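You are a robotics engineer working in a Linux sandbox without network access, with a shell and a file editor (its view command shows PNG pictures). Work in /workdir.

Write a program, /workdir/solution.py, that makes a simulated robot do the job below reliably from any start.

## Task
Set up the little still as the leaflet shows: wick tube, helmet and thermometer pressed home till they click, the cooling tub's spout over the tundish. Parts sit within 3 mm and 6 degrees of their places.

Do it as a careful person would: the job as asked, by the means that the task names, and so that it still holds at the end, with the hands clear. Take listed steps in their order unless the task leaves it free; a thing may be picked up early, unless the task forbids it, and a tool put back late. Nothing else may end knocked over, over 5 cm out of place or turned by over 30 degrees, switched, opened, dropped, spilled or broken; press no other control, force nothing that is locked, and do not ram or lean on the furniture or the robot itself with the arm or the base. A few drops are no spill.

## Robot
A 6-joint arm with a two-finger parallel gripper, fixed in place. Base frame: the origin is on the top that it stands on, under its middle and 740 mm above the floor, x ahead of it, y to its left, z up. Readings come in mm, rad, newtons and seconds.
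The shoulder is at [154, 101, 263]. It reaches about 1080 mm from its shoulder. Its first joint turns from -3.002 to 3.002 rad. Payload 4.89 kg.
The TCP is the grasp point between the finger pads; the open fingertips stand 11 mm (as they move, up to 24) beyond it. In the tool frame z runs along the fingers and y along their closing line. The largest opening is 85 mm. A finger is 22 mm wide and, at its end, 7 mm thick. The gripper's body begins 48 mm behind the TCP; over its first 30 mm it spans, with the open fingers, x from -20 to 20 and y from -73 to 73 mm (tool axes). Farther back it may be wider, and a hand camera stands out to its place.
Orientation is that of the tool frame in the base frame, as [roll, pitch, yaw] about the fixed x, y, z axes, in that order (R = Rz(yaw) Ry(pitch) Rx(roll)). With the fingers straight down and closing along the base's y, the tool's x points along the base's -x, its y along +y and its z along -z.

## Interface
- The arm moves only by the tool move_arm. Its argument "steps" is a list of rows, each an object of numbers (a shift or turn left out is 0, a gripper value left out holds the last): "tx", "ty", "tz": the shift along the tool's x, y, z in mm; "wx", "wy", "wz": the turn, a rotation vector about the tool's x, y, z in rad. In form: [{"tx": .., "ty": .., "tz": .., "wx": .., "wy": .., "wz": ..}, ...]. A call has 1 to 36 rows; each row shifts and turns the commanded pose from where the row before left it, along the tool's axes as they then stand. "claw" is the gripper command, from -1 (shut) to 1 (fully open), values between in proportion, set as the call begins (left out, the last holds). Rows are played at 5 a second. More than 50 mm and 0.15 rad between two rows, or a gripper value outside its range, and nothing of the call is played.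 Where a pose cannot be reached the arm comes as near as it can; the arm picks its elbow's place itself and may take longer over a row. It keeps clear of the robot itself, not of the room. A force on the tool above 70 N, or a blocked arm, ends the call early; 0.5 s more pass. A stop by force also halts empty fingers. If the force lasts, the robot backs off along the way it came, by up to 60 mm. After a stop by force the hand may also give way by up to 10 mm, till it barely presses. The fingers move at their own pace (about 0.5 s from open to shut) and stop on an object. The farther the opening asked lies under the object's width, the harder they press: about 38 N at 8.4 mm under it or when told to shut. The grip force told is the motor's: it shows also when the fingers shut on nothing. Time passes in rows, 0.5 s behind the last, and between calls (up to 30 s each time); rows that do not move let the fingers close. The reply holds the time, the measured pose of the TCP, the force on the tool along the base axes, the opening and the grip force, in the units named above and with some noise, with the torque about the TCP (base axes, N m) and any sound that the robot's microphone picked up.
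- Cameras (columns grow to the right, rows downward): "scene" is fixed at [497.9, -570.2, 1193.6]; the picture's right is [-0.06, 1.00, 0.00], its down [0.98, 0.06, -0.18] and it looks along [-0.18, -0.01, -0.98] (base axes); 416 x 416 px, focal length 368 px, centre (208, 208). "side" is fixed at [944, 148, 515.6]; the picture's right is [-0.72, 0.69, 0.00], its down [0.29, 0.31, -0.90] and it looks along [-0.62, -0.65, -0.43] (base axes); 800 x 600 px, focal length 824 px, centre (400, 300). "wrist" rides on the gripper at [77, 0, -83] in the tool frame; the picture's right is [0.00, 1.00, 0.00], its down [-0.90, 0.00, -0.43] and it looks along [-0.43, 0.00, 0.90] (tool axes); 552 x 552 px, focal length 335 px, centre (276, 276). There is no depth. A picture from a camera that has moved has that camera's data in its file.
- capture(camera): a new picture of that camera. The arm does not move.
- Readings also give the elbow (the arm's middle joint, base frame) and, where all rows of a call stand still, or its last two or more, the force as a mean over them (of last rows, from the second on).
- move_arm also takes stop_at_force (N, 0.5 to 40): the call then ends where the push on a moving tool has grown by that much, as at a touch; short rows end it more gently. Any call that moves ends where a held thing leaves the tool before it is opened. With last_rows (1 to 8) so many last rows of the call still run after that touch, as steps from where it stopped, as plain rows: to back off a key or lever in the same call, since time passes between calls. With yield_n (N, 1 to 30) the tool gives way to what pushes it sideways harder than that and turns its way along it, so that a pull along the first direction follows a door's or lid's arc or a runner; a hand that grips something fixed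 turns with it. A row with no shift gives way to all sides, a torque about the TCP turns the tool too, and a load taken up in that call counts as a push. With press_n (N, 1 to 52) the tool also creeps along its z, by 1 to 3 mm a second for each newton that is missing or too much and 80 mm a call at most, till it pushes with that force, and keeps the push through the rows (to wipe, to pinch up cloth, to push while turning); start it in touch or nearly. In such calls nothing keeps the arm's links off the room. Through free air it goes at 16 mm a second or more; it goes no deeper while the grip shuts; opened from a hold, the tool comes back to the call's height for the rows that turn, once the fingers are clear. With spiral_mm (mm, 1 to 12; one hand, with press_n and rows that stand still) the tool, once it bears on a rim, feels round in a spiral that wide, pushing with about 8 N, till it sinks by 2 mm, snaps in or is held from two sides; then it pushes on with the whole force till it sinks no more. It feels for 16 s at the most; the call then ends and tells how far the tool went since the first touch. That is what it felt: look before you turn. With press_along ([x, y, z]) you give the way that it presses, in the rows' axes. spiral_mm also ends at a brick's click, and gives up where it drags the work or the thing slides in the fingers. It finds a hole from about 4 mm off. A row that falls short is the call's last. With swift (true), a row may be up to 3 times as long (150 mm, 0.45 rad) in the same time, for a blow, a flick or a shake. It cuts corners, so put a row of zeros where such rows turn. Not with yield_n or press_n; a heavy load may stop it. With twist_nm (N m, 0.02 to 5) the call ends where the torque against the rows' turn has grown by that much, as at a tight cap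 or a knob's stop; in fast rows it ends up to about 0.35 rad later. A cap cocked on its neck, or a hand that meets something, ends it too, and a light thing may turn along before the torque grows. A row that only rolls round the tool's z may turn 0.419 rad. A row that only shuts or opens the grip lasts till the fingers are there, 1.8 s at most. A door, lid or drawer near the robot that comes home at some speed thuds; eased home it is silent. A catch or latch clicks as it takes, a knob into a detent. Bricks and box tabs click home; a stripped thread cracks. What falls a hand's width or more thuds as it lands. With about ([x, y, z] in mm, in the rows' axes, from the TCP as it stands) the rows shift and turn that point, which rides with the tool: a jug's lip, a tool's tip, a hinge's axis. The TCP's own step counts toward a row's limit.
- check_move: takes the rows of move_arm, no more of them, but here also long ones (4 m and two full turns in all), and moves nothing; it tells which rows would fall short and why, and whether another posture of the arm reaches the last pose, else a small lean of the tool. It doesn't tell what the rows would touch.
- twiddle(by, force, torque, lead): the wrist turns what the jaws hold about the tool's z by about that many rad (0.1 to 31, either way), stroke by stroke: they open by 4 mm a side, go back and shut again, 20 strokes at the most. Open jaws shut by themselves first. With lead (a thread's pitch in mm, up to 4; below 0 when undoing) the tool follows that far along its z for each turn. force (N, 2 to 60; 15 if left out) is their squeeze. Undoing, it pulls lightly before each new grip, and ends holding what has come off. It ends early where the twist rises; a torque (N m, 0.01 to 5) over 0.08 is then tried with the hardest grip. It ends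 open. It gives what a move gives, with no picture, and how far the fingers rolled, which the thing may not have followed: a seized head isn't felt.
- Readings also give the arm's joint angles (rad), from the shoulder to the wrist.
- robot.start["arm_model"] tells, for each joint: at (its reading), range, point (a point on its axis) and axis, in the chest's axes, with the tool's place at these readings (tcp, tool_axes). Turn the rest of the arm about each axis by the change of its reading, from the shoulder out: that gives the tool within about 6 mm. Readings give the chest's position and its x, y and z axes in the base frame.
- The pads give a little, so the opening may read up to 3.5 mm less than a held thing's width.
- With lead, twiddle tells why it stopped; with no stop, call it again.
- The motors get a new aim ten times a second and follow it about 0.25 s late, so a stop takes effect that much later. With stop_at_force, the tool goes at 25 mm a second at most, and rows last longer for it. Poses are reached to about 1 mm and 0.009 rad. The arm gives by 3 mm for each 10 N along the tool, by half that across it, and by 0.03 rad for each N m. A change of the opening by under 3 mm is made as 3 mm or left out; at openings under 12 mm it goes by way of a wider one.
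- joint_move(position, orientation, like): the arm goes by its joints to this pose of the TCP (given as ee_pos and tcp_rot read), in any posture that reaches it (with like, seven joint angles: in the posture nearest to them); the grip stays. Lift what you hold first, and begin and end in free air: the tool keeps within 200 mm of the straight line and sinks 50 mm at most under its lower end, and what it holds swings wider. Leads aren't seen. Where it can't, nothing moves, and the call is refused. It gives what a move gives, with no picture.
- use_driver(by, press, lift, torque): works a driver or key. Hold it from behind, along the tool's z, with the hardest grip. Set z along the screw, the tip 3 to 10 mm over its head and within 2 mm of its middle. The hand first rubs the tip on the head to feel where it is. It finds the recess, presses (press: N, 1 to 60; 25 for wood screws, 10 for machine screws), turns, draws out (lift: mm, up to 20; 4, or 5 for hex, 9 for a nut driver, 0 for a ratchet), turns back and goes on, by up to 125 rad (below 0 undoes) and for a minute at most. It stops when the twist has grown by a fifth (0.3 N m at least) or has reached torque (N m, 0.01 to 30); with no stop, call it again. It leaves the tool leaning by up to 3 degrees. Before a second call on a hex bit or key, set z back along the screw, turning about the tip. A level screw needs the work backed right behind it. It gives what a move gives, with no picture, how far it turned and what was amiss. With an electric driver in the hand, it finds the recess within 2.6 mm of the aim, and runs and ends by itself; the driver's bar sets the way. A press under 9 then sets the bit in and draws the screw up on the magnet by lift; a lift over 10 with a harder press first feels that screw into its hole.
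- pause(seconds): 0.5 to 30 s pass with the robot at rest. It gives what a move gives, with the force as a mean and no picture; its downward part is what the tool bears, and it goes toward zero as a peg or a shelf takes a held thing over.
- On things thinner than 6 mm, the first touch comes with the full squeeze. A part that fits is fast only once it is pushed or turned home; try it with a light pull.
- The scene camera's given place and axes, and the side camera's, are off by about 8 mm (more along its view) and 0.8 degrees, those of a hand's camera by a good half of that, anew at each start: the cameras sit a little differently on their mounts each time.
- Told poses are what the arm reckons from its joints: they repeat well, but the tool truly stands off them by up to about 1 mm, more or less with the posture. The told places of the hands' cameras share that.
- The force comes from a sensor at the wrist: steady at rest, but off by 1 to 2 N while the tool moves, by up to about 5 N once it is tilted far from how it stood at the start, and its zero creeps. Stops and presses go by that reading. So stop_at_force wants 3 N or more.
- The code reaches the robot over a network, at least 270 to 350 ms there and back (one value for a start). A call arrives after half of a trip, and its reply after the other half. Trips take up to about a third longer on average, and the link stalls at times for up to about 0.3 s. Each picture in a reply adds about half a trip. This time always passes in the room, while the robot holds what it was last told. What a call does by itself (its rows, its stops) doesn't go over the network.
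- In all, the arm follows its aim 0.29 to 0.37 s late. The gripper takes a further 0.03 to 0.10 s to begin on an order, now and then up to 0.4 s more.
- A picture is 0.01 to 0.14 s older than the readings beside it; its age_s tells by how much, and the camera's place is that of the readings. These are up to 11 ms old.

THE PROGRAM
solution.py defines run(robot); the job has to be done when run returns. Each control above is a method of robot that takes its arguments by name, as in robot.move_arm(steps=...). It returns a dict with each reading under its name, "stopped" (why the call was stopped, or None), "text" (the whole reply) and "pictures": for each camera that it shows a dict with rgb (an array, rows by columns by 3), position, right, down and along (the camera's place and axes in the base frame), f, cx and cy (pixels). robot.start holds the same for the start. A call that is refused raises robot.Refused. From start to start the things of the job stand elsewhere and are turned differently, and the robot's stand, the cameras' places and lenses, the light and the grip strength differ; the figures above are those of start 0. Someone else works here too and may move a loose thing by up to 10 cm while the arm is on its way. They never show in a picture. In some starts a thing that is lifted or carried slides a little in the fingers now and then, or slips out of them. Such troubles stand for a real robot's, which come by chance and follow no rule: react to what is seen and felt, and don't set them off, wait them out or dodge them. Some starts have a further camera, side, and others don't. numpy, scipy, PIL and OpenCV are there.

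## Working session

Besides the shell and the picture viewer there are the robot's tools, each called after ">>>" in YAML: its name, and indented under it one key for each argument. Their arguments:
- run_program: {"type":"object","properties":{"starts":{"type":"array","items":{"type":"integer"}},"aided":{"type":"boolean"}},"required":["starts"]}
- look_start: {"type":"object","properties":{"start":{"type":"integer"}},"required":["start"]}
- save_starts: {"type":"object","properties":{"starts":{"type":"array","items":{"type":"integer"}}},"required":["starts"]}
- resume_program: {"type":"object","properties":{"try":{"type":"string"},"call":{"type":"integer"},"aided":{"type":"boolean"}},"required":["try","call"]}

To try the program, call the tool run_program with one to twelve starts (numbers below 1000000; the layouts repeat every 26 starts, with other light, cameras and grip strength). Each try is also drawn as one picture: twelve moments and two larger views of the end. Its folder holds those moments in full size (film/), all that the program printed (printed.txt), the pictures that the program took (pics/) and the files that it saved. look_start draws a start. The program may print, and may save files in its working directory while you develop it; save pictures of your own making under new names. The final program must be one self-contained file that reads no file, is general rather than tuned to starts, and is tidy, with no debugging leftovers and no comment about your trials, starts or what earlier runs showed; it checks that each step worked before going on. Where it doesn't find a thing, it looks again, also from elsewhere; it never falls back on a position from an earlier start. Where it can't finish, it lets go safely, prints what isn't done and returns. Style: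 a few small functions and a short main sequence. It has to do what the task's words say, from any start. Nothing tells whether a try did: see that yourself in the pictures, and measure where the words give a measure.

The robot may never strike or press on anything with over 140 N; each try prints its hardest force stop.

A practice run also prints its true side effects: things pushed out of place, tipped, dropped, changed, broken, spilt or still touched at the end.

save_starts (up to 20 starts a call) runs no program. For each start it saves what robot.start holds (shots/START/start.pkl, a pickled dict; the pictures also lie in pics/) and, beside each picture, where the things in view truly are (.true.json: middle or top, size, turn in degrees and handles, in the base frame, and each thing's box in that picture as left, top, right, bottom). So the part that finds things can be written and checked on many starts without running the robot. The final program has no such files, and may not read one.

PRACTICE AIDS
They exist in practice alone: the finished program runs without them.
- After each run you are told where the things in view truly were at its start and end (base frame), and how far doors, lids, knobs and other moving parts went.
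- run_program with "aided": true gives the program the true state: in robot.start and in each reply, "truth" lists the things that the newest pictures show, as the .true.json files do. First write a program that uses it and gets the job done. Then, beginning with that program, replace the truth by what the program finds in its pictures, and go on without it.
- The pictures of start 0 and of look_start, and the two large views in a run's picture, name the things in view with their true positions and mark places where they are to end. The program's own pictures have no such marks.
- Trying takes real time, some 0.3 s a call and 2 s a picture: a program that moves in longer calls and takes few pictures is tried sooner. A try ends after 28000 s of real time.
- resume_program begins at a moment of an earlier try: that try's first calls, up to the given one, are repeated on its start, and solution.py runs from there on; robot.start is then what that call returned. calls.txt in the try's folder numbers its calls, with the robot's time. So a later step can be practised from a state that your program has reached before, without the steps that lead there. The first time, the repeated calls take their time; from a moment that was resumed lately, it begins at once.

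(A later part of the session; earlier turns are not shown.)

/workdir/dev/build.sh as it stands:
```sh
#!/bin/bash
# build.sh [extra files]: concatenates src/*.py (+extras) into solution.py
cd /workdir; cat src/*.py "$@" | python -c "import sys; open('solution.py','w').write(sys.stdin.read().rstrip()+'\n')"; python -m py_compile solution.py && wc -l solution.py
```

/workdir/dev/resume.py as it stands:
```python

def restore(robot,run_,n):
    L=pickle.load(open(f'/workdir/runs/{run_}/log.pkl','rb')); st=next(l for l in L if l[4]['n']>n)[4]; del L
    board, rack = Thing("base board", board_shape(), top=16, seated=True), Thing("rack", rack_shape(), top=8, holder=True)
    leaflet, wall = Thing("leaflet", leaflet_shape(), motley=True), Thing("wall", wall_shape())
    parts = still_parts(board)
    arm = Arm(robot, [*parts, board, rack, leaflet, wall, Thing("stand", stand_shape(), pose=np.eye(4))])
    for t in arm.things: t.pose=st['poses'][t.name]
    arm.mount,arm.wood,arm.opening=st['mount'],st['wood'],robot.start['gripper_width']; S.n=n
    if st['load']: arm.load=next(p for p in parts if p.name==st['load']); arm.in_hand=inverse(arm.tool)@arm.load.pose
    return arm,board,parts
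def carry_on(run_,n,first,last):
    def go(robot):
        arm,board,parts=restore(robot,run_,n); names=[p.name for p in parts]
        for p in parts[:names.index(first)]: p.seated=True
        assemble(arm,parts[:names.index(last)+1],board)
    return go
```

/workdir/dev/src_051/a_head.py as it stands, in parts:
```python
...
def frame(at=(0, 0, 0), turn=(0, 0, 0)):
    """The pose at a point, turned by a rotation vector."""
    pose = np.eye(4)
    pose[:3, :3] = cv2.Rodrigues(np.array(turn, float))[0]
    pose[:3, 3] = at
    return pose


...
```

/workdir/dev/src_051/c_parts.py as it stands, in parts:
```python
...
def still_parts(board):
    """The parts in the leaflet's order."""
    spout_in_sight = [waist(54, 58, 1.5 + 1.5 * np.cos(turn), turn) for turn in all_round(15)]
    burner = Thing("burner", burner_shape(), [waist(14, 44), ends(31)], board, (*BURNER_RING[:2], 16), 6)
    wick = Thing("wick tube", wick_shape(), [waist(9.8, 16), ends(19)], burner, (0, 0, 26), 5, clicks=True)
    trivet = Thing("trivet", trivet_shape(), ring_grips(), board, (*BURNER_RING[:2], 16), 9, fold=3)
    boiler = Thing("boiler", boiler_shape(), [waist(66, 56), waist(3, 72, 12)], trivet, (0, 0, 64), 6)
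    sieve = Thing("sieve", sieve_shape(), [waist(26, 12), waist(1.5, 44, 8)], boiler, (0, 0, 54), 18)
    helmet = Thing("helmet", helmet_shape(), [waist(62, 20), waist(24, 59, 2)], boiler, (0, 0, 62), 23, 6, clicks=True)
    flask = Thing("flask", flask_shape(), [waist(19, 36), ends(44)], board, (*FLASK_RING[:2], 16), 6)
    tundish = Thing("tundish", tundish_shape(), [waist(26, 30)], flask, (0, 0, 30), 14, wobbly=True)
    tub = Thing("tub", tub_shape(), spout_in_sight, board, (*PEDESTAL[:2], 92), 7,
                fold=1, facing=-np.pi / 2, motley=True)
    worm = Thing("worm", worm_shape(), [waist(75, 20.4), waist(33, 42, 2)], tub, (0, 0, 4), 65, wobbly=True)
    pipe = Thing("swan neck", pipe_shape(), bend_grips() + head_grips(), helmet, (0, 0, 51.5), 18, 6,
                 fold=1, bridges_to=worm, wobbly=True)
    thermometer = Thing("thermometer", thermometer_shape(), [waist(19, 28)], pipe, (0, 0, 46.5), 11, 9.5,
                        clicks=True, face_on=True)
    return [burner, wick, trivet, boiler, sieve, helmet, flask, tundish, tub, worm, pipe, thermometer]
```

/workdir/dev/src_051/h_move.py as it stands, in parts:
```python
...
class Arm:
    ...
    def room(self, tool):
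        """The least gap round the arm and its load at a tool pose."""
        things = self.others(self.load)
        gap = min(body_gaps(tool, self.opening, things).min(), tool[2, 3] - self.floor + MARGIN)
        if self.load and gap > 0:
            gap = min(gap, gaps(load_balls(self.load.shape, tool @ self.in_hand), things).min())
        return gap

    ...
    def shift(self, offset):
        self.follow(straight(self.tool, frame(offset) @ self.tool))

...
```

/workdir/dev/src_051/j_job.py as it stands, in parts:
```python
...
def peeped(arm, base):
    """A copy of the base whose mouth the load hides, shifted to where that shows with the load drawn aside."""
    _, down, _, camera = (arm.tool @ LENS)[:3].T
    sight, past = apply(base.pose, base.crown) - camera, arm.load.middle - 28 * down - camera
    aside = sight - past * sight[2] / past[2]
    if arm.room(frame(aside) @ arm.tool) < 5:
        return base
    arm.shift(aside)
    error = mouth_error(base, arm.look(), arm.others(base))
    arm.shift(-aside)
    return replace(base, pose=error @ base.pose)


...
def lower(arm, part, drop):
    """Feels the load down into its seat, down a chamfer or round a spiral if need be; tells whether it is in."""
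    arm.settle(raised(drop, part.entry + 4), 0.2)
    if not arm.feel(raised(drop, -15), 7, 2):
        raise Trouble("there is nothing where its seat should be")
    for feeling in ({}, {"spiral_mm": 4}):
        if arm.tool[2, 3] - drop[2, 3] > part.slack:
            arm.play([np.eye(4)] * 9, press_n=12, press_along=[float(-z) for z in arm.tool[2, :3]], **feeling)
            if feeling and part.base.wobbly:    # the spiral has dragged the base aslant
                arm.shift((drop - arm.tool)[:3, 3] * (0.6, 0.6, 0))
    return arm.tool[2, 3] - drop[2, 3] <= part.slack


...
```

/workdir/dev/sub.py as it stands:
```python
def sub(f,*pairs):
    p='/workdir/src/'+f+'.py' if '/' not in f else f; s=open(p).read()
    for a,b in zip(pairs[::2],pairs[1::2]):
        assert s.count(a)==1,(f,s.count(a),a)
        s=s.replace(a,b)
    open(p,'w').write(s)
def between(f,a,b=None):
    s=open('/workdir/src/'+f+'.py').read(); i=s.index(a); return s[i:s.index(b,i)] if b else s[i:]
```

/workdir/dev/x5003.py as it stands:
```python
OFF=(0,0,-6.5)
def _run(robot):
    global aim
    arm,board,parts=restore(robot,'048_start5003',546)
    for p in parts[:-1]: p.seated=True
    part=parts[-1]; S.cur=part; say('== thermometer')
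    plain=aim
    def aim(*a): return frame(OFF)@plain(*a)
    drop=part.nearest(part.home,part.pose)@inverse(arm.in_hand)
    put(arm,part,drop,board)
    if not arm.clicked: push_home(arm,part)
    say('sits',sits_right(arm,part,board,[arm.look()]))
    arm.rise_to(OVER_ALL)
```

```bash
cd /workdir && export OMP_NUM_THREADS=1 OPENBLAS_NUM_THREADS=1; python - <<'E'
exec(open('dev/sub.py').read())
sub('j_job','''            if feeling and part.base.wobbly:    # the spiral has dragged the base aslant
                arm.shift((drop - arm.tool)[:3, 3] * (0.6, 0.6, 0))
''','',
'''    if arm.room(frame(aside) @ arm.tool) < 5:
        return base
''','''    if np.linalg.norm(aside) > 50 or arm.room(frame(aside) @ arm.tool) < 5:
        aside = np.zeros(3)
''')
sub('c_parts','(0, 0, 46.5), 11, 9.5,','(0, 0, 46.5), 11, 14,')
E
sed -i 's/^OFF=.*/OFF=(1.8,1,-4)/' dev/x5003.py; dev/build.sh dev/spy.py dev/resume.py dev/x5003.py; grep -n "slack" src/*.py; sed -n '/^def strides/,/^$/p;/^def straight(/,/^$/p' src/*.py
```

```text
2469 solution.py
src/c_parts.py:129:    slack: float = 3.0          # if it first bears higher over its seat than this, it is on a rim
src/f_arm.py:30:def arm_joints(tool, slack=0.0):
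src/f_arm.py:47:    return joints if leeway(joints).min() > -slack else None
src/j_job.py:154:        if arm.tool[2, 3] - drop[2, 3] > part.slack:
src/j_job.py:156:    return arm.tool[2, 3] - drop[2, 3] <= part.slack
src/j_job.py:188:    return arm.clicked or (entered and (not part.clicks or arm.tool[2, 3] - drop[2, 3] < part.slack / 2))
def straight(start, goal):
    turn = turn_between(start, goal)
    return lambda s: frame(s * (goal[:3, 3] - start[:3, 3])) @ start @ frame(turn=s * turn)

def strides(way, step):
    """How many steps of this length a way takes; turning counts by the sweep of the hand."""
    poses = [way(s) for s in np.linspace(0, 1, 9)]
    return int(8 * max(max(np.multiply(apart(a, b), (1, 320))) for a, b in zip(poses, poses[1:])) / step) + 1
```

>>> resume_program:
  try: "048_start5003"
  call: 546
  aided: true

```text
start 5003: the program ran to its end; ended at 1310 s after 27 calls; force stops 0; side effects: none; picture: runs/053_start5003/film.png
truly, at the start (base frame, mm): spirit burner middle [491.0, -363.0, 16.0], turned 132.0 degrees; iron trivet middle [257.0, -673.0, 35.0], turned 152.0 degrees; copper boiler middle [413.0, -694.0, 36.0], turned 110.0 degrees; mash sieve middle [439.0, -582.0, 16.0], turned -69.0 degrees; sample flask middle [480.0, -250.0, 22.0], turned -67.0 degrees; enamel tundish middle [127.0, -401.0, 16.0], turned 69.0 degrees; cooling tub middle [409.0, -143.0, 34.0], turned 68.0 degrees; copper worm middle [419.0, -15.0, 42.0], turned 20.0 degrees; swan neck pipe middle [230.0, -100.0, 53.0], turned 90.0 degrees; brass wick tube middle [382.0, -219.0, 10.0], turned -103.0 degrees; copper helmet middle [475.0, -807.0, 35.0], turned 172.0 degrees; still thermometer middle [408.0, -421.0, 12.0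], turned -104.0 degrees
truly, at the end (base frame, mm): spirit burner middle [291.0, -479.0, 32.0], turned 117.0 degrees; iron trivet middle [290.0, -479.0, 51.0], turned -150.0 degrees; copper boiler middle [291.0, -479.0, 116.0], turned 109.0 degrees; sample flask middle [350.0, -318.0, 38.0], turned -80.0 degrees; enamel tundish middle [350.0, -318.0, 62.0], turned 175.0 degrees; cooling tub middle [306.0, -319.0, 126.0], turned 90.0 degrees; copper worm middle [289.0, -319.0, 138.0], turned -24.0 degrees; swan neck pipe middle [290.0, -400.0, 206.0], turned 91.0 degrees; brass wick tube middle [291.0, -479.0, 52.0], turned -87.0 degrees; copper helmet middle [291.0, -479.0, 177.0], turned 162.0 degrees; still thermometer middle [291.0, -479.0, 252.0], turned -43.0 degrees
```

```bash
cd /workdir; grep '^#' runs/053_start5003/trace.txt | cut -c1-220 | head -44
```

```text
#546 == thermometer
#548   carry True calls 2 4s
#549   held_pose 0.32->0.85 d 1.1 a 0.0 err [-0.3  0.3 -1. ] tilt 0.1/0
#551   mouth_error [ 1.5 -4. ] crown [ 291.1 -478.5  251. ] err [ 0.1 -0.1  0.7] tilt 0.0/0 yaw -0.3
#557   lower True [-0.3 -0.3 10.3] F [ 0.3 -0.3 -0.1]
#563    MOVE :follow<shift<press<seat<put<_run [] wrist_force: [2.1, 1.0, 11.1] | gripper_width: 27.6 | heard: snap
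#563   press clicked True sank [-0.1  0.1 -7.2] calls 6 F [-0.1 -1.2 12. ]
#566   seat True [-0.2 -0.3  3.1] F [ 0.1 -0.7  5.3]
#572   misfit thermometer 1.19 score 0.88 crown [ 1.3 -3.3  0.1] err [0.3 1.7 0.1] tilt 3.1/1
#572   sighted thermometer [0. 0.] + [0.1 0. ]
#572 sits True
#573 END 1309.6 5.197848714
```

```bash
cd /workdir && export OMP_NUM_THREADS=1 OPENBLAS_NUM_THREADS=1; python dev/lint.py <(cat src/*.py) | grep -v "unused local"; rm -rf dev/src_054; cp -r src dev/src_054; dev/build.sh; cp solution.py dev/solution_054.py; grep -n "open(\|pickle\|truth\|import " solution.py
```

```text
undefined set()
unused set()
unused attrs set() set()
lines >120: 0 max 120
long functions [('planner', 29), ('low_way', 25), ('held_pose', 23)]
2337 solution.py
7:import copy
8:import heapq
9:import itertools
10:from contextlib import suppress
11:from dataclasses import dataclass, replace
12:from functools import cache
14:import cv2
15:import numpy as np
16:from scipy import ndimage
17:from scipy.optimize import linear_sum_assignment
18:from scipy.spatial import ConvexHull, KDTree
19:from scipy.spatial.transform import Rotation
```

>>> run_program:
  starts: [6000,6001,6002,6003,6004,6005,6006,6007,6008,6009,6010,6011]

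```text
start 6000: the simulator could not run this start; take another

start 6001: the simulator could not run this start; take another

start 6002: the simulator could not run this start; take another

start 6003: the simulator could not run this start; take another

start 6004: the simulator could not run this start; take another

start 6005: the simulator could not run this start; take another

start 6006: the program did not end by itself; ended at 122 s after 36 calls; force stops 0; side effects: none; picture: runs/054_start6006/film.png
truly, at the start (base frame, mm): spirit burner middle [165.0, -695.0, 16.0], turned -86.0 degrees; iron trivet middle [414.0, -958.0, 35.0], turned 72.0 degrees; copper boiler middle [505.0, -675.0, 36.0], turned 0.0 degrees; mash sieve middle [124.0, -579.0, 16.0], turned -174.0 degrees; sample flask middle [400.0, -334.0, 22.0], turned 27.0 degrees; enamel tundish middle [148.0, -516.0, 16.0], turned -56.0 degrees; cooling tub middle [160.0, -399.0, 34.0], turned 84.0 degrees; copper worm middle [302.0, -392.0, 42.0], turned 174.0 degrees; swan neck pipe middle [229.0, -251.0, 53.0], turned 90.0 degrees; brass wick tube middle [416.0, -415.0, 10.0], turned -153.0 degrees; copper helmet middle [334.0, -829.0, 35.0], turned -73.0 degrees; still thermometer middle [409.0, -197.0, 12.0], turned -168.0 degrees
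truly, at the end (base frame, mm): spirit burner middle [165.0, -695.0, 16.0], turned -86.0 degrees; iron trivet middle [414.0, -958.0, 35.0], turned 72.0 degrees; copper boiler middle [505.0, -675.0, 36.0], turned 0.0 degrees; mash sieve middle [124.0, -579.0, 16.0], turned -174.0 degrees; sample flask middle [400.0, -334.0, 22.0], turned 27.0 degrees; enamel tundish middle [148.0, -516.0, 16.0], turned -56.0 degrees; cooling tub middle [160.0, -399.0, 34.0], turned 84.0 degrees; copper worm middle [302.0, -392.0, 42.0], turned 174.0 degrees; swan neck pipe middle [229.0, -251.0, 53.0], turned 90.0 degrees; brass wick tube middle [416.0, -415.0, 10.0], turned -153.0 degrees; copper helmet middle [334.0, -829.0, 35.0], turned -73.0 degrees; still thermometer middle [409.0, -197.0, 12.0], turned -168.0 degrees; leaflet middle [10.0, -911.0, 133.0], turned 86.0 degrees

start 6007: the simulator could not run this start; take another

start 6008: the simulator could not run this start; take another

start 6009: the simulator could not run this start; take another

start 6010: the simulator could not run this start; take another

start 6011: the simulator could not run this start; take another
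```

```bash
cd /workdir; df -h . /tmp | cat; free -m; ps aux --sort=-%mem | head -6 | cut -c1-160; ls runs | tail -5; ls -la runs/054_start6006; cat runs/054_start6006/printed.txt | tail; tail -5 runs/054_start6006/calls.txt; du -sh runs
```

```text
Filesystem      Size  Used Avail Use% Mounted on
/dev/vda        252G   12G   70G  15% /
/dev/vda        252G   12G   70G  15% /
               total        used        free      shared  buff/cache   available
Mem:            3984         362        3624          13         242        3622
Swap:              0           0           0
USER       PID %CPU %MEM    VSZ   RSS TTY      STAT START   TIME COMMAND
root         1  0.5  0.3  67788 14800 ?        S<Ll Dec29   8:27 /process_api --firecracker-init --addr 0.0.0.0:2024 --max-ws-buffer-size 32768 --block-local-co
agent    26967  0.0  0.1   7112  4232 ?        R    02:09   0:00 ps aux --sort=-%mem
agent    26969  0.0  0.0   7696  3444 ?        S    02:09   0:00 cut -c1-160
agent    26968  0.0  0.0   7696  3328 ?        S    02:09   0:00 head -6
054_start6007
054_start6008
054_start6009
054_start6010
054_start6011
total 1192
drwxr-xr-x   4 agent agent    4096 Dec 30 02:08 .
drwxr-xr-x 182 agent agent    4096 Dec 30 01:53 ..
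-rw-r--r--   1 agent agent     669 Jan  1  1970 calls.txt
drwxr-xr-x   2 agent agent    4096 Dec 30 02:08 film
-rw-r--r--   1 agent agent 1082522 Jan  1  1970 film.png
drwxr-xr-x   2 agent agent    4096 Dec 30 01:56 pics
-rw-r--r--   1 agent agent       0 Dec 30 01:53 printed.txt
-rw-r--r--   1 agent agent  111302 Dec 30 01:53 solution.py
32 113.2 s capture
33 116.4 s move_arm
34 116.8 s capture
35 121.0 s move_arm
36 121.4 s capture
9.7G	runs
```

```bash
cd /workdir; for d in runs/054_start*; do echo $d $(ls $d | tr '\n' ' ') pics $(ls $d/pics 2>/dev/null | wc -l) last $(ls -t --time-style=full-iso -l $d/pics 2>/dev/null | sed -n 2p | awk '{print $7,$9}') $(wc -c < $d/printed.txt); done; dmesg 2>/dev/null | tail -5; uptime; diff <(sed -n '1,/^# -* putting the still together/p' dev/solution_054.py) <(cat dev/src_048/*.py | sed -n '1,/^# -* putting the still together/p')
```

```text
runs/054_start6000 pics printed.txt solution.py pics 38 last 00:00:00.000000000 000_scene.json 0
runs/054_start6001 pics printed.txt solution.py pics 38 last 00:00:00.000000000 000_scene.json 0
runs/054_start6002 pics printed.txt solution.py pics 38 last 00:00:00.000000000 000_scene.json 0
runs/054_start6003 pics printed.txt solution.py pics 38 last 00:00:00.000000000 000_scene.json 0
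runs/054_start6004 pics printed.txt solution.py pics 38 last 00:00:00.000000000 000_scene.json 0
runs/054_start6005 pics printed.txt solution.py pics 38 last 00:00:00.000000000 000_scene.json 0
runs/054_start6006 calls.txt film film.png pics printed.txt solution.py pics 38 last 00:00:00.000000000 000_scene.json 0
runs/054_start6007 pics printed.txt solution.py pics 38 last 00:00:00.000000000 000_scene.json 0
runs/054_start6008 pics printed.txt solution.py pics 38 last 00:00:00.000000000 000_scene.json 0
runs/054_start6009 pics printed.txt solution.py pics 38 last 00:00:00.000000000 000_scene.json 0
runs/054_start6010 pics printed.txt solution.py pics 38 last 00:00:00.000000000 000_scene.json 0
runs/054_start6011 pics printed.txt solution.py pics 38 last 00:00:00.000000000 000_scene.json 0
 02:09:32 up 1 day, 4 min,  0 users,  load average: 13.47, 25.58, 16.27
383d382
<     face_on: bool = False       # whether it shows only its face when it is held, which does not tell its tilt
482,483c481
<     thermometer = Thing("thermometer", thermometer_shape(), [waist(19, 28)], pipe, (0, 0, 46.5), 11, 14,
<                         clicks=True, face_on=True)
---
>     thermometer = Thing("thermometer", thermometer_shape(), [waist(19, 28)], pipe, (0, 0, 46.5), 11, 9.5, clicks=True)
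```

```bash
cd /workdir && cat > /tmp/mem.sh <<'E'
#!/bin/bash
for i in $(seq 1 500); do echo "$(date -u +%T) avail $(free -m | awk '/Mem/{print $7}') rss $(ps -eo rss,comm --sort=-rss | awk '/python/{printf "%d ",$1/1024}')"; sleep 10; done
E
chmod +x /tmp/mem.sh; nohup /tmp/mem.sh > /tmp/mem.log 2>&1 &
cmp solution.py dev/solution_054.py
```

```text
(no output)
```

>>> run_program:
  starts: [6012,6013,6014,6015,6016,6017]

```text
start 6012: the program ran to its end; ended at 1483 s after 594 calls; force stops 0; side effects: none; picture: runs/055_start6012/film.png
truly, at the start (base frame, mm): spirit burner middle [294.0, -829.0, 16.0], turned -149.0 degrees; iron trivet middle [431.0, -629.0, 35.0], turned -39.0 degrees; copper boiler middle [254.0, -728.0, 36.0], turned -82.0 degrees; mash sieve middle [425.0, -893.0, 16.0], turned -15.0 degrees; sample flask middle [406.0, -320.0, 22.0], turned -123.0 degrees; enamel tundish middle [465.0, -210.0, 16.0], turned -88.0 degrees; cooling tub middle [419.0, -111.0, 34.0], turned -125.0 degrees; copper worm middle [374.0, -251.0, 42.0], turned -68.0 degrees; swan neck pipe middle [229.0, -201.0, 53.0], turned 90.0 degrees; brass wick tube middle [122.0, -293.0, 10.0], turned 33.0 degrees; copper helmet middle [409.0, -780.0, 35.0], turned 138.0 degrees; still thermometer middle [484.0, -382.0, 12.0], turned 131.0 degrees
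truly, at the end (base frame, mm): spirit burner middle [290.0, -581.0, 32.0], turned -148.0 degrees; iron trivet middle [290.0, -579.0, 51.0], turned -30.0 degrees; copper boiler middle [290.0, -578.0, 116.0], turned -83.0 degrees; mash sieve middle [289.0, -578.0, 149.0], turned 15.0 degrees; sample flask middle [350.0, -420.0, 38.0], turned -122.0 degrees; enamel tundish middle [350.0, -420.0, 62.0], turned -57.0 degrees; cooling tub middle [306.0, -419.0, 126.0], turned 92.0 degrees; copper worm middle [289.0, -420.0, 138.0], turned -67.0 degrees; swan neck pipe middle [289.0, -500.0, 206.0], turned 90.0 degrees; brass wick tube middle [290.0, -581.0, 52.0], turned 63.0 degrees; copper helmet middle [290.0, -578.0, 177.0], turned 122.0 degrees; still thermometer middle [289.0, -579.0, 252.0], turned 101.0 degrees
burner: in place
wick tube: in place
trivet: in place
boiler: in place
sieve: in place
helmet: in place
flask: in place
tundish: in place
tub: it does not sit right
tub: in place
worm: in place
swan neck: in place
thermometer: in place

start 6013: the program ran to its end; ended at 1420 s after 608 calls; force stops 0; side effects: none; picture: runs/055_start6013/film.png
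truly, at the start (base frame, mm): spirit burner middle [463.0, -551.0, 16.0], turned 67.0 degrees; iron trivet middle [331.0, -945.0, 35.0], turned 108.0 degrees; copper boiler middle [363.0, -784.0, 36.0], turned 49.0 degrees; mash sieve middle [478.0, -817.0, 16.0], turned -119.0 degrees; sample flask middle [428.0, -420.0, 22.0], turned 72.0 degrees; enamel tundish middle [173.0, -408.0, 16.0], turned -4.0 degrees; cooling tub middle [425.0, -285.0, 34.0], turned -96.0 degrees; copper worm middle [357.0, -286.0, 20.0], turned 65.0 degrees; swan neck pipe middle [230.0, -201.0, 53.0], turned 90.0 degrees; brass wick tube middle [171.0, -541.0, 10.0], turned -14.0 degrees; copper helmet middle [221.0, -780.0, 35.0], turned -143.0 degrees; still thermometer middle [351.0, -130.0, 12.0], turned 128.0 degrees
truly, at the end (base frame, mm): spirit burner middle [290.0, -579.0, 32.0], turned 36.0 degrees; iron trivet middle [289.0, -580.0, 51.0], turned -30.0 degrees; copper boiler middle [290.0, -578.0, 116.0], turned 47.0 degrees; mash sieve middle [290.0, -579.0, 149.0], turned -134.0 degrees; sample flask middle [349.0, -420.0, 38.0], turned 58.0 degrees; enamel tundish middle [349.0, -420.0, 62.0], turned 25.0 degrees; cooling tub middle [307.0, -420.0, 126.0], turned 90.0 degrees; copper worm middle [289.0, -419.0, 138.0], turned 176.0 degrees; swan neck pipe middle [289.0, -499.0, 207.0], turned 90.0 degrees; brass wick tube middle [290.0, -579.0, 52.0], turned 0.0 degrees; copper helmet middle [290.0, -578.0, 177.0], turned -123.0 degrees; still thermometer middle [290.0, -578.0, 252.0], turned 172.0 degrees
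burner: it slipped out of the fingers
burner: in place
wick tube: in place
trivet: in place
boiler: in place
sieve: in place
helmet: in place
flask: in place
tundish: in place
tub: in place
worm: in place
swan neck: in place
thermometer: in place

start 6014: the program ran to its end; ended at 1850 s after 719 calls; force stops 0; side effects: none; picture: runs/055_start6014/film.png
truly, at the start (base frame, mm): spirit burner middle [186.0, -636.0, 16.0], turned -70.0 degrees; iron trivet middle [240.0, -846.0, 35.0], turned -59.0 degrees; copper boiler middle [283.0, -696.0, 36.0], turned 93.0 degrees; mash sieve middle [447.0, -438.0, 16.0], turned -158.0 degrees; sample flask middle [377.0, -204.0, 22.0], turned -124.0 degrees; enamel tundish middle [224.0, -306.0, 10.0], turned -178.0 degrees; cooling tub middle [478.0, -282.0, 34.0], turned -21.0 degrees; copper worm middle [257.0, -191.0, 28.0], turned -80.0 degrees; swan neck pipe middle [229.0, -151.0, 53.0], turned 90.0 degrees; brass wick tube middle [505.0, -46.0, 10.0], turned -85.0 degrees; copper helmet middle [455.0, -622.0, 35.0], turned 178.0 degrees; still thermometer middle [215.0, -437.0, 9.0], turned -137.0 degrees
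truly, at the end (base frame, mm): spirit burner middle [290.0, -529.0, 32.0], turned -56.0 degrees; iron trivet middle [290.0, -529.0, 51.0], turned -30.0 degrees; copper boiler middle [290.0, -528.0, 116.0], turned 83.0 degrees; mash sieve middle [291.0, -528.0, 149.0], turned -168.0 degrees; sample flask middle [350.0, -370.0, 38.0], turned -140.0 degrees; enamel tundish middle [350.0, -370.0, 62.0], turned -111.0 degrees; cooling tub middle [307.0, -371.0, 126.0], turned 90.0 degrees; copper worm middle [290.0, -370.0, 138.0], turned -135.0 degrees; swan neck pipe middle [290.0, -450.0, 207.0], turned 91.0 degrees; brass wick tube middle [290.0, -529.0, 52.0], turned -119.0 degrees; copper helmet middle [290.0, -528.0, 177.0], turned 166.0 degrees; still thermometer middle [290.0, -529.0, 252.0], turned -18.0 degrees
burner: in place
wick tube: in place
trivet: in place
boiler: it slipped out of the fingers
boiler: in place
sieve: in place
helmet: in place
flask: in place
tundish: in place
tub: in place
worm: in place
swan neck: in place
thermometer: something is in the fingers' way
thermometer: in place

start 6015: the program ran to its end; ended at 1319 s after 589 calls; force stops 0; side effects: none; picture: runs/055_start6015/film.png
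truly, at the start (base frame, mm): spirit burner middle [446.0, -916.0, 16.0], turned -81.0 degrees; iron trivet middle [352.0, -934.0, 35.0], turned -91.0 degrees; copper boiler middle [322.0, -740.0, 36.0], turned -152.0 degrees; mash sieve middle [462.0, -522.0, 16.0], turned 142.0 degrees; sample flask middle [483.0, -434.0, 22.0], turned -70.0 degrees; enamel tundish middle [420.0, -87.0, 16.0], turned -172.0 degrees; cooling tub middle [486.0, -244.0, 34.0], turned 125.0 degrees; copper worm middle [369.0, -305.0, 42.0], turned 101.0 degrees; swan neck pipe middle [230.0, -201.0, 53.0], turned 90.0 degrees; brass wick tube middle [428.0, -320.0, 10.0], turned -69.0 degrees; copper helmet middle [452.0, -700.0, 35.0], turned -66.0 degrees; still thermometer middle [163.0, -473.0, 12.0], turned -169.0 degrees
truly, at the end (base frame, mm): spirit burner middle [290.0, -579.0, 32.0], turned -171.0 degrees; iron trivet middle [291.0, -580.0, 51.0], turned -30.0 degrees; copper boiler middle [291.0, -580.0, 116.0], turned -151.0 degrees; mash sieve middle [291.0, -580.0, 149.0], turned 127.0 degrees; sample flask middle [350.0, -420.0, 38.0], turned -21.0 degrees; enamel tundish middle [350.0, -420.0, 62.0], turned 158.0 degrees; cooling tub middle [308.0, -419.0, 126.0], turned 90.0 degrees; copper worm middle [290.0, -419.0, 138.0], turned 82.0 degrees; swan neck pipe middle [291.0, -501.0, 206.0], turned 90.0 degrees; copper helmet middle [291.0, -580.0, 177.0], turned -65.0 degrees; still thermometer middle [290.0, -580.0, 252.0], turned -140.0 degrees
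burner: in place
wick tube: in place
trivet: in place
boiler: in place
sieve: in place
helmet: in place
flask: in place
tundish: in place
tub: in place
worm: in place
swan neck: in place
thermometer: in place

start 6016: the program ran to its end; ended at 1679 s after 669 calls; force stops 0; side effects: none; picture: runs/055_start6016/film.png
truly, at the start (base frame, mm): spirit burner middle [426.0, -457.0, 16.0], turned 50.0 degrees; iron trivet middle [390.0, -630.0, 35.0], turned -102.0 degrees; copper boiler middle [262.0, -935.0, 36.0], turned 15.0 degrees; mash sieve middle [421.0, -343.0, 16.0], turned 139.0 degrees; sample flask middle [403.0, -530.0, 22.0], turned -106.0 degrees; enamel tundish middle [401.0, -129.0, 16.0], turned 58.0 degrees; cooling tub middle [385.0, -261.0, 34.0], turned -84.0 degrees; copper worm middle [-1.0, -382.0, 42.0], turned 22.0 degrees; swan neck pipe middle [180.0, -201.0, 53.0], turned 90.0 degrees; brass wick tube middle [284.0, -186.0, 8.0], turned -88.0 degrees; copper helmet middle [451.0, -837.0, 35.0], turned -54.0 degrees; still thermometer middle [376.0, -46.0, 12.0], turned -67.0 degrees
truly, at the end (base frame, mm): spirit burner middle [239.0, -580.0, 32.0], turned 36.0 degrees; iron trivet middle [240.0, -579.0, 51.0], turned -150.0 degrees; copper boiler middle [241.0, -578.0, 116.0], turned -179.0 degrees; mash sieve middle [241.0, -578.0, 149.0], turned 33.0 degrees; sample flask middle [300.0, -420.0, 38.0], turned -106.0 degrees; enamel tundish middle [300.0, -421.0, 62.0], turned 43.0 degrees; cooling tub middle [258.0, -419.0, 126.0], turned 90.0 degrees; copper worm middle [241.0, -419.0, 138.0], turned 64.0 degrees; swan neck pipe middle [240.0, -499.0, 206.0], turned 90.0 degrees; brass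 wick tube middle [239.0, -580.0, 52.0], turned 23.0 degrees; copper helmet middle [241.0, -578.0, 177.0], turned -170.0 degrees; still thermometer middle [240.0, -578.0, 252.0], turned -111.0 degrees
burner: in place
wick tube: in place
trivet: in place
boiler: in place
sieve: in place
helmet: in place
flask: in place
tundish: in place
tub: in place
worm: in place
swan neck: in place
thermometer: in place

start 6017: the program ran to its end; ended at 1365 s after 580 calls; force stops 0; side effects: none; picture: runs/055_start6017/film.png
truly, at the start (base frame, mm): spirit burner middle [490.0, -362.0, 16.0], turned 132.0 degrees; iron trivet middle [256.0, -673.0, 35.0], turned 152.0 degrees; copper boiler middle [412.0, -693.0, 36.0], turned 110.0 degrees; mash sieve middle [438.0, -582.0, 16.0], turned -69.0 degrees; sample flask middle [478.0, -249.0, 22.0], turned -67.0 degrees; enamel tundish middle [126.0, -401.0, 16.0], turned 69.0 degrees; cooling tub middle [407.0, -142.0, 34.0], turned 68.0 degrees; copper worm middle [417.0, -14.0, 42.0], turned 21.0 degrees; swan neck pipe middle [228.0, -100.0, 53.0], turned 90.0 degrees; brass wick tube middle [380.0, -218.0, 10.0], turned -103.0 degrees; copper helmet middle [475.0, -806.0, 35.0], turned 172.0 degrees; still thermometer middle [407.0, -420.0, 12.0], turned -104.0 degrees
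truly, at the end (base frame, mm): spirit burner middle [288.0, -478.0, 32.0], turned 117.0 degrees; iron trivet middle [288.0, -479.0, 51.0], turned -150.0 degrees; copper boiler middle [288.0, -478.0, 116.0], turned 111.0 degrees; mash sieve middle [288.0, -478.0, 149.0], turned -85.0 degrees; sample flask middle [348.0, -319.0, 38.0], turned -97.0 degrees; enamel tundish middle [347.0, -319.0, 62.0], turned 171.0 degrees; cooling tub middle [305.0, -319.0, 126.0], turned 90.0 degrees; copper worm middle [289.0, -319.0, 138.0], turned -26.0 degrees; swan neck pipe middle [288.0, -399.0, 206.0], turned 89.0 degrees; brass wick tube middle [288.0, -478.0, 52.0], turned -88.0 degrees; copper helmet middle [288.0, -478.0, 177.0], turned 166.0 degrees; still thermometer middle [287.0, -479.0, 252.0], turned -166.0 degrees
burner: in place
wick tube: in place
trivet: in place
boiler: in place
sieve: in place
helmet: in place
flask: in place
tundish: in place
tub: in place
worm: in place
swan neck: in place
thermometer: in place
```

```bash
cd /workdir; cmp solution.py dev/solution_054.py && echo same; awk 'NR%8==1' /tmp/mem.log | head -40; sort -k3,3n /tmp/mem.log | head -3; pgrep -af mem.sh
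```

```text
same
02:09:46 avail 3618 rss 14 
02:11:06 avail 2543 rss 231 231 229 225 225 223 15 15 15 15 15 15 14 
02:12:27 avail 2314 rss 278 268 267 267 261 257 15 15 15 15 15 15 14 
02:13:48 avail 1819 rss 372 343 342 342 342 341 15 15 15 15 15 15 14 
02:15:09 avail 1923 rss 388 379 342 339 276 275 15 15 15 15 15 15 14 
02:16:29 avail 1956 rss 352 344 342 313 311 275 15 15 15 15 15 15 14 
02:17:50 avail 1992 rss 356 342 313 313 312 276 15 15 15 15 15 15 14 
02:19:11 avail 1890 rss 379 356 347 343 314 275 15 15 15 15 15 15 14 
02:20:32 avail 1940 rss 356 344 343 326 325 309 15 15 15 15 15 15 14 
02:21:53 avail 1991 rss 356 347 326 326 314 266 15 15 15 15 15 15 14 
02:23:13 avail 1969 rss 358 347 326 326 326 285 15 15 15 15 15 15 14 
02:24:34 avail 1955 rss 358 347 331 326 326 285 15 15 15 15 15 15 14 
02:25:55 avail 1946 rss 358 347 331 331 328 285 15 15 15 15 15 15 14 
02:27:15 avail 1943 rss 358 347 331 331 331 287 15 15 15 15 15 15 14 
02:28:36 avail 1940 rss 358 347 331 331 331 287 15 15 15 15 15 15 14 
02:29:56 avail 1939 rss 358 347 331 331 331 287 15 15 15 15 15 15 14 
02:31:17 avail 1935 rss 359 349 331 331 331 290 15 15 15 15 15 15 14 
02:32:38 avail 1937 rss 359 349 331 331 331 290 16 15 15 15 15 15 14 
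02:33:58 avail 1940 rss 359 349 332 332 331 290 16 15 15 15 15 15 14 
02:35:19 avail 1934 rss 361 350 332 332 331 290 16 16 15 15 15 15 14 
02:36:39 avail 1923 rss 361 350 333 332 331 290 16 16 15 15 15 15 14 
02:38:00 avail 1917 rss 361 350 334 333 331 290 16 16 15 15 15 15 14 
02:39:20 avail 2496 rss 334 333 332 290 16 15 15 15 15 14 
02:40:40 avail 2782 rss 335 332 291 16 15 15 15 14 
02:42:01 avail 2800 rss 335 332 291 16 15 15 14 
02:43:21 avail 3091 rss 334 292 16 15 14 
02:44:41 avail 3086 rss 334 292 16 15 14 
02:46:02 avail 3083 rss 334 292 16 15 14 
02:47:22 avail 3322 rss 334 15 14 
02:48:42 avail 3333 rss 334 15 14 
02:50:02 avail 3605 rss 15 14 
02:51:22 avail 3600 rss 14 
02:52:42 avail 3606 rss 14 
02:54:03 avail 3625 rss 14 
02:55:23 avail 3634 rss 14 
02:56:43 avail 3642 rss 14 
02:58:03 avail 3652 rss 14 
02:59:23 avail 3655 rss 14 
03:00:43 avail 3652 rss 14 
03:02:04 avail 3655 rss 14 
02:13:58 avail 1775 rss 378 378 343 342 342 341 15 15 15 15 15 15 14 
02:14:18 avail 1789 rss 379 374 343 342 342 342 15 15 15 15 15 15 14 
02:13:48 avail 1819 rss 372 343 342 342 342 341 15 15 15 15 15 15 14 
27160 /bin/bash /tmp/mem.sh
```

View /workdir/runs/055_start6014/film.png

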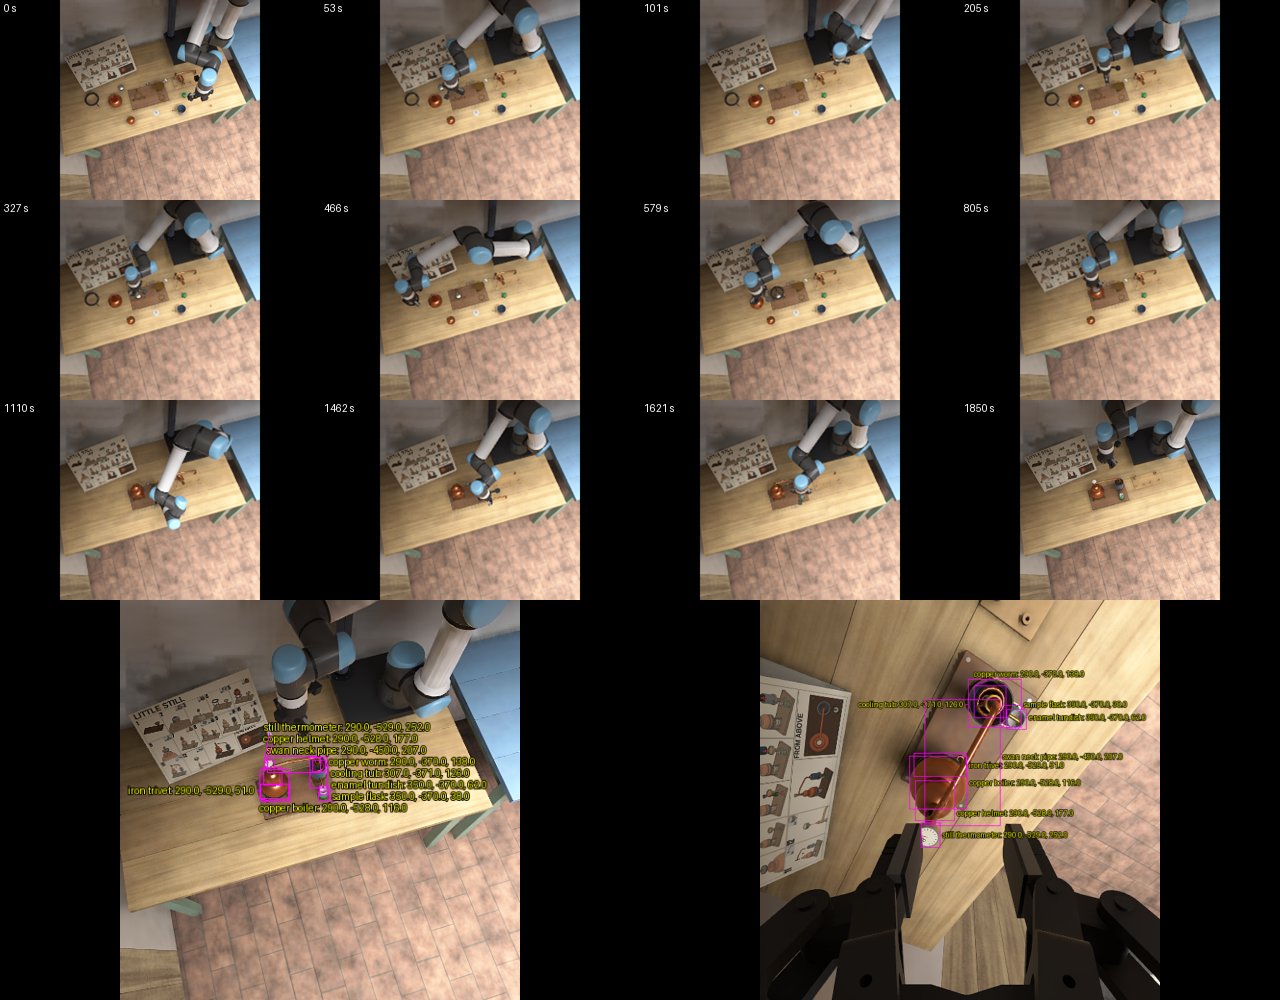

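```bash
cd /workdir && pkill -f /tmp/mem.sh
```

```text
(no output)
```

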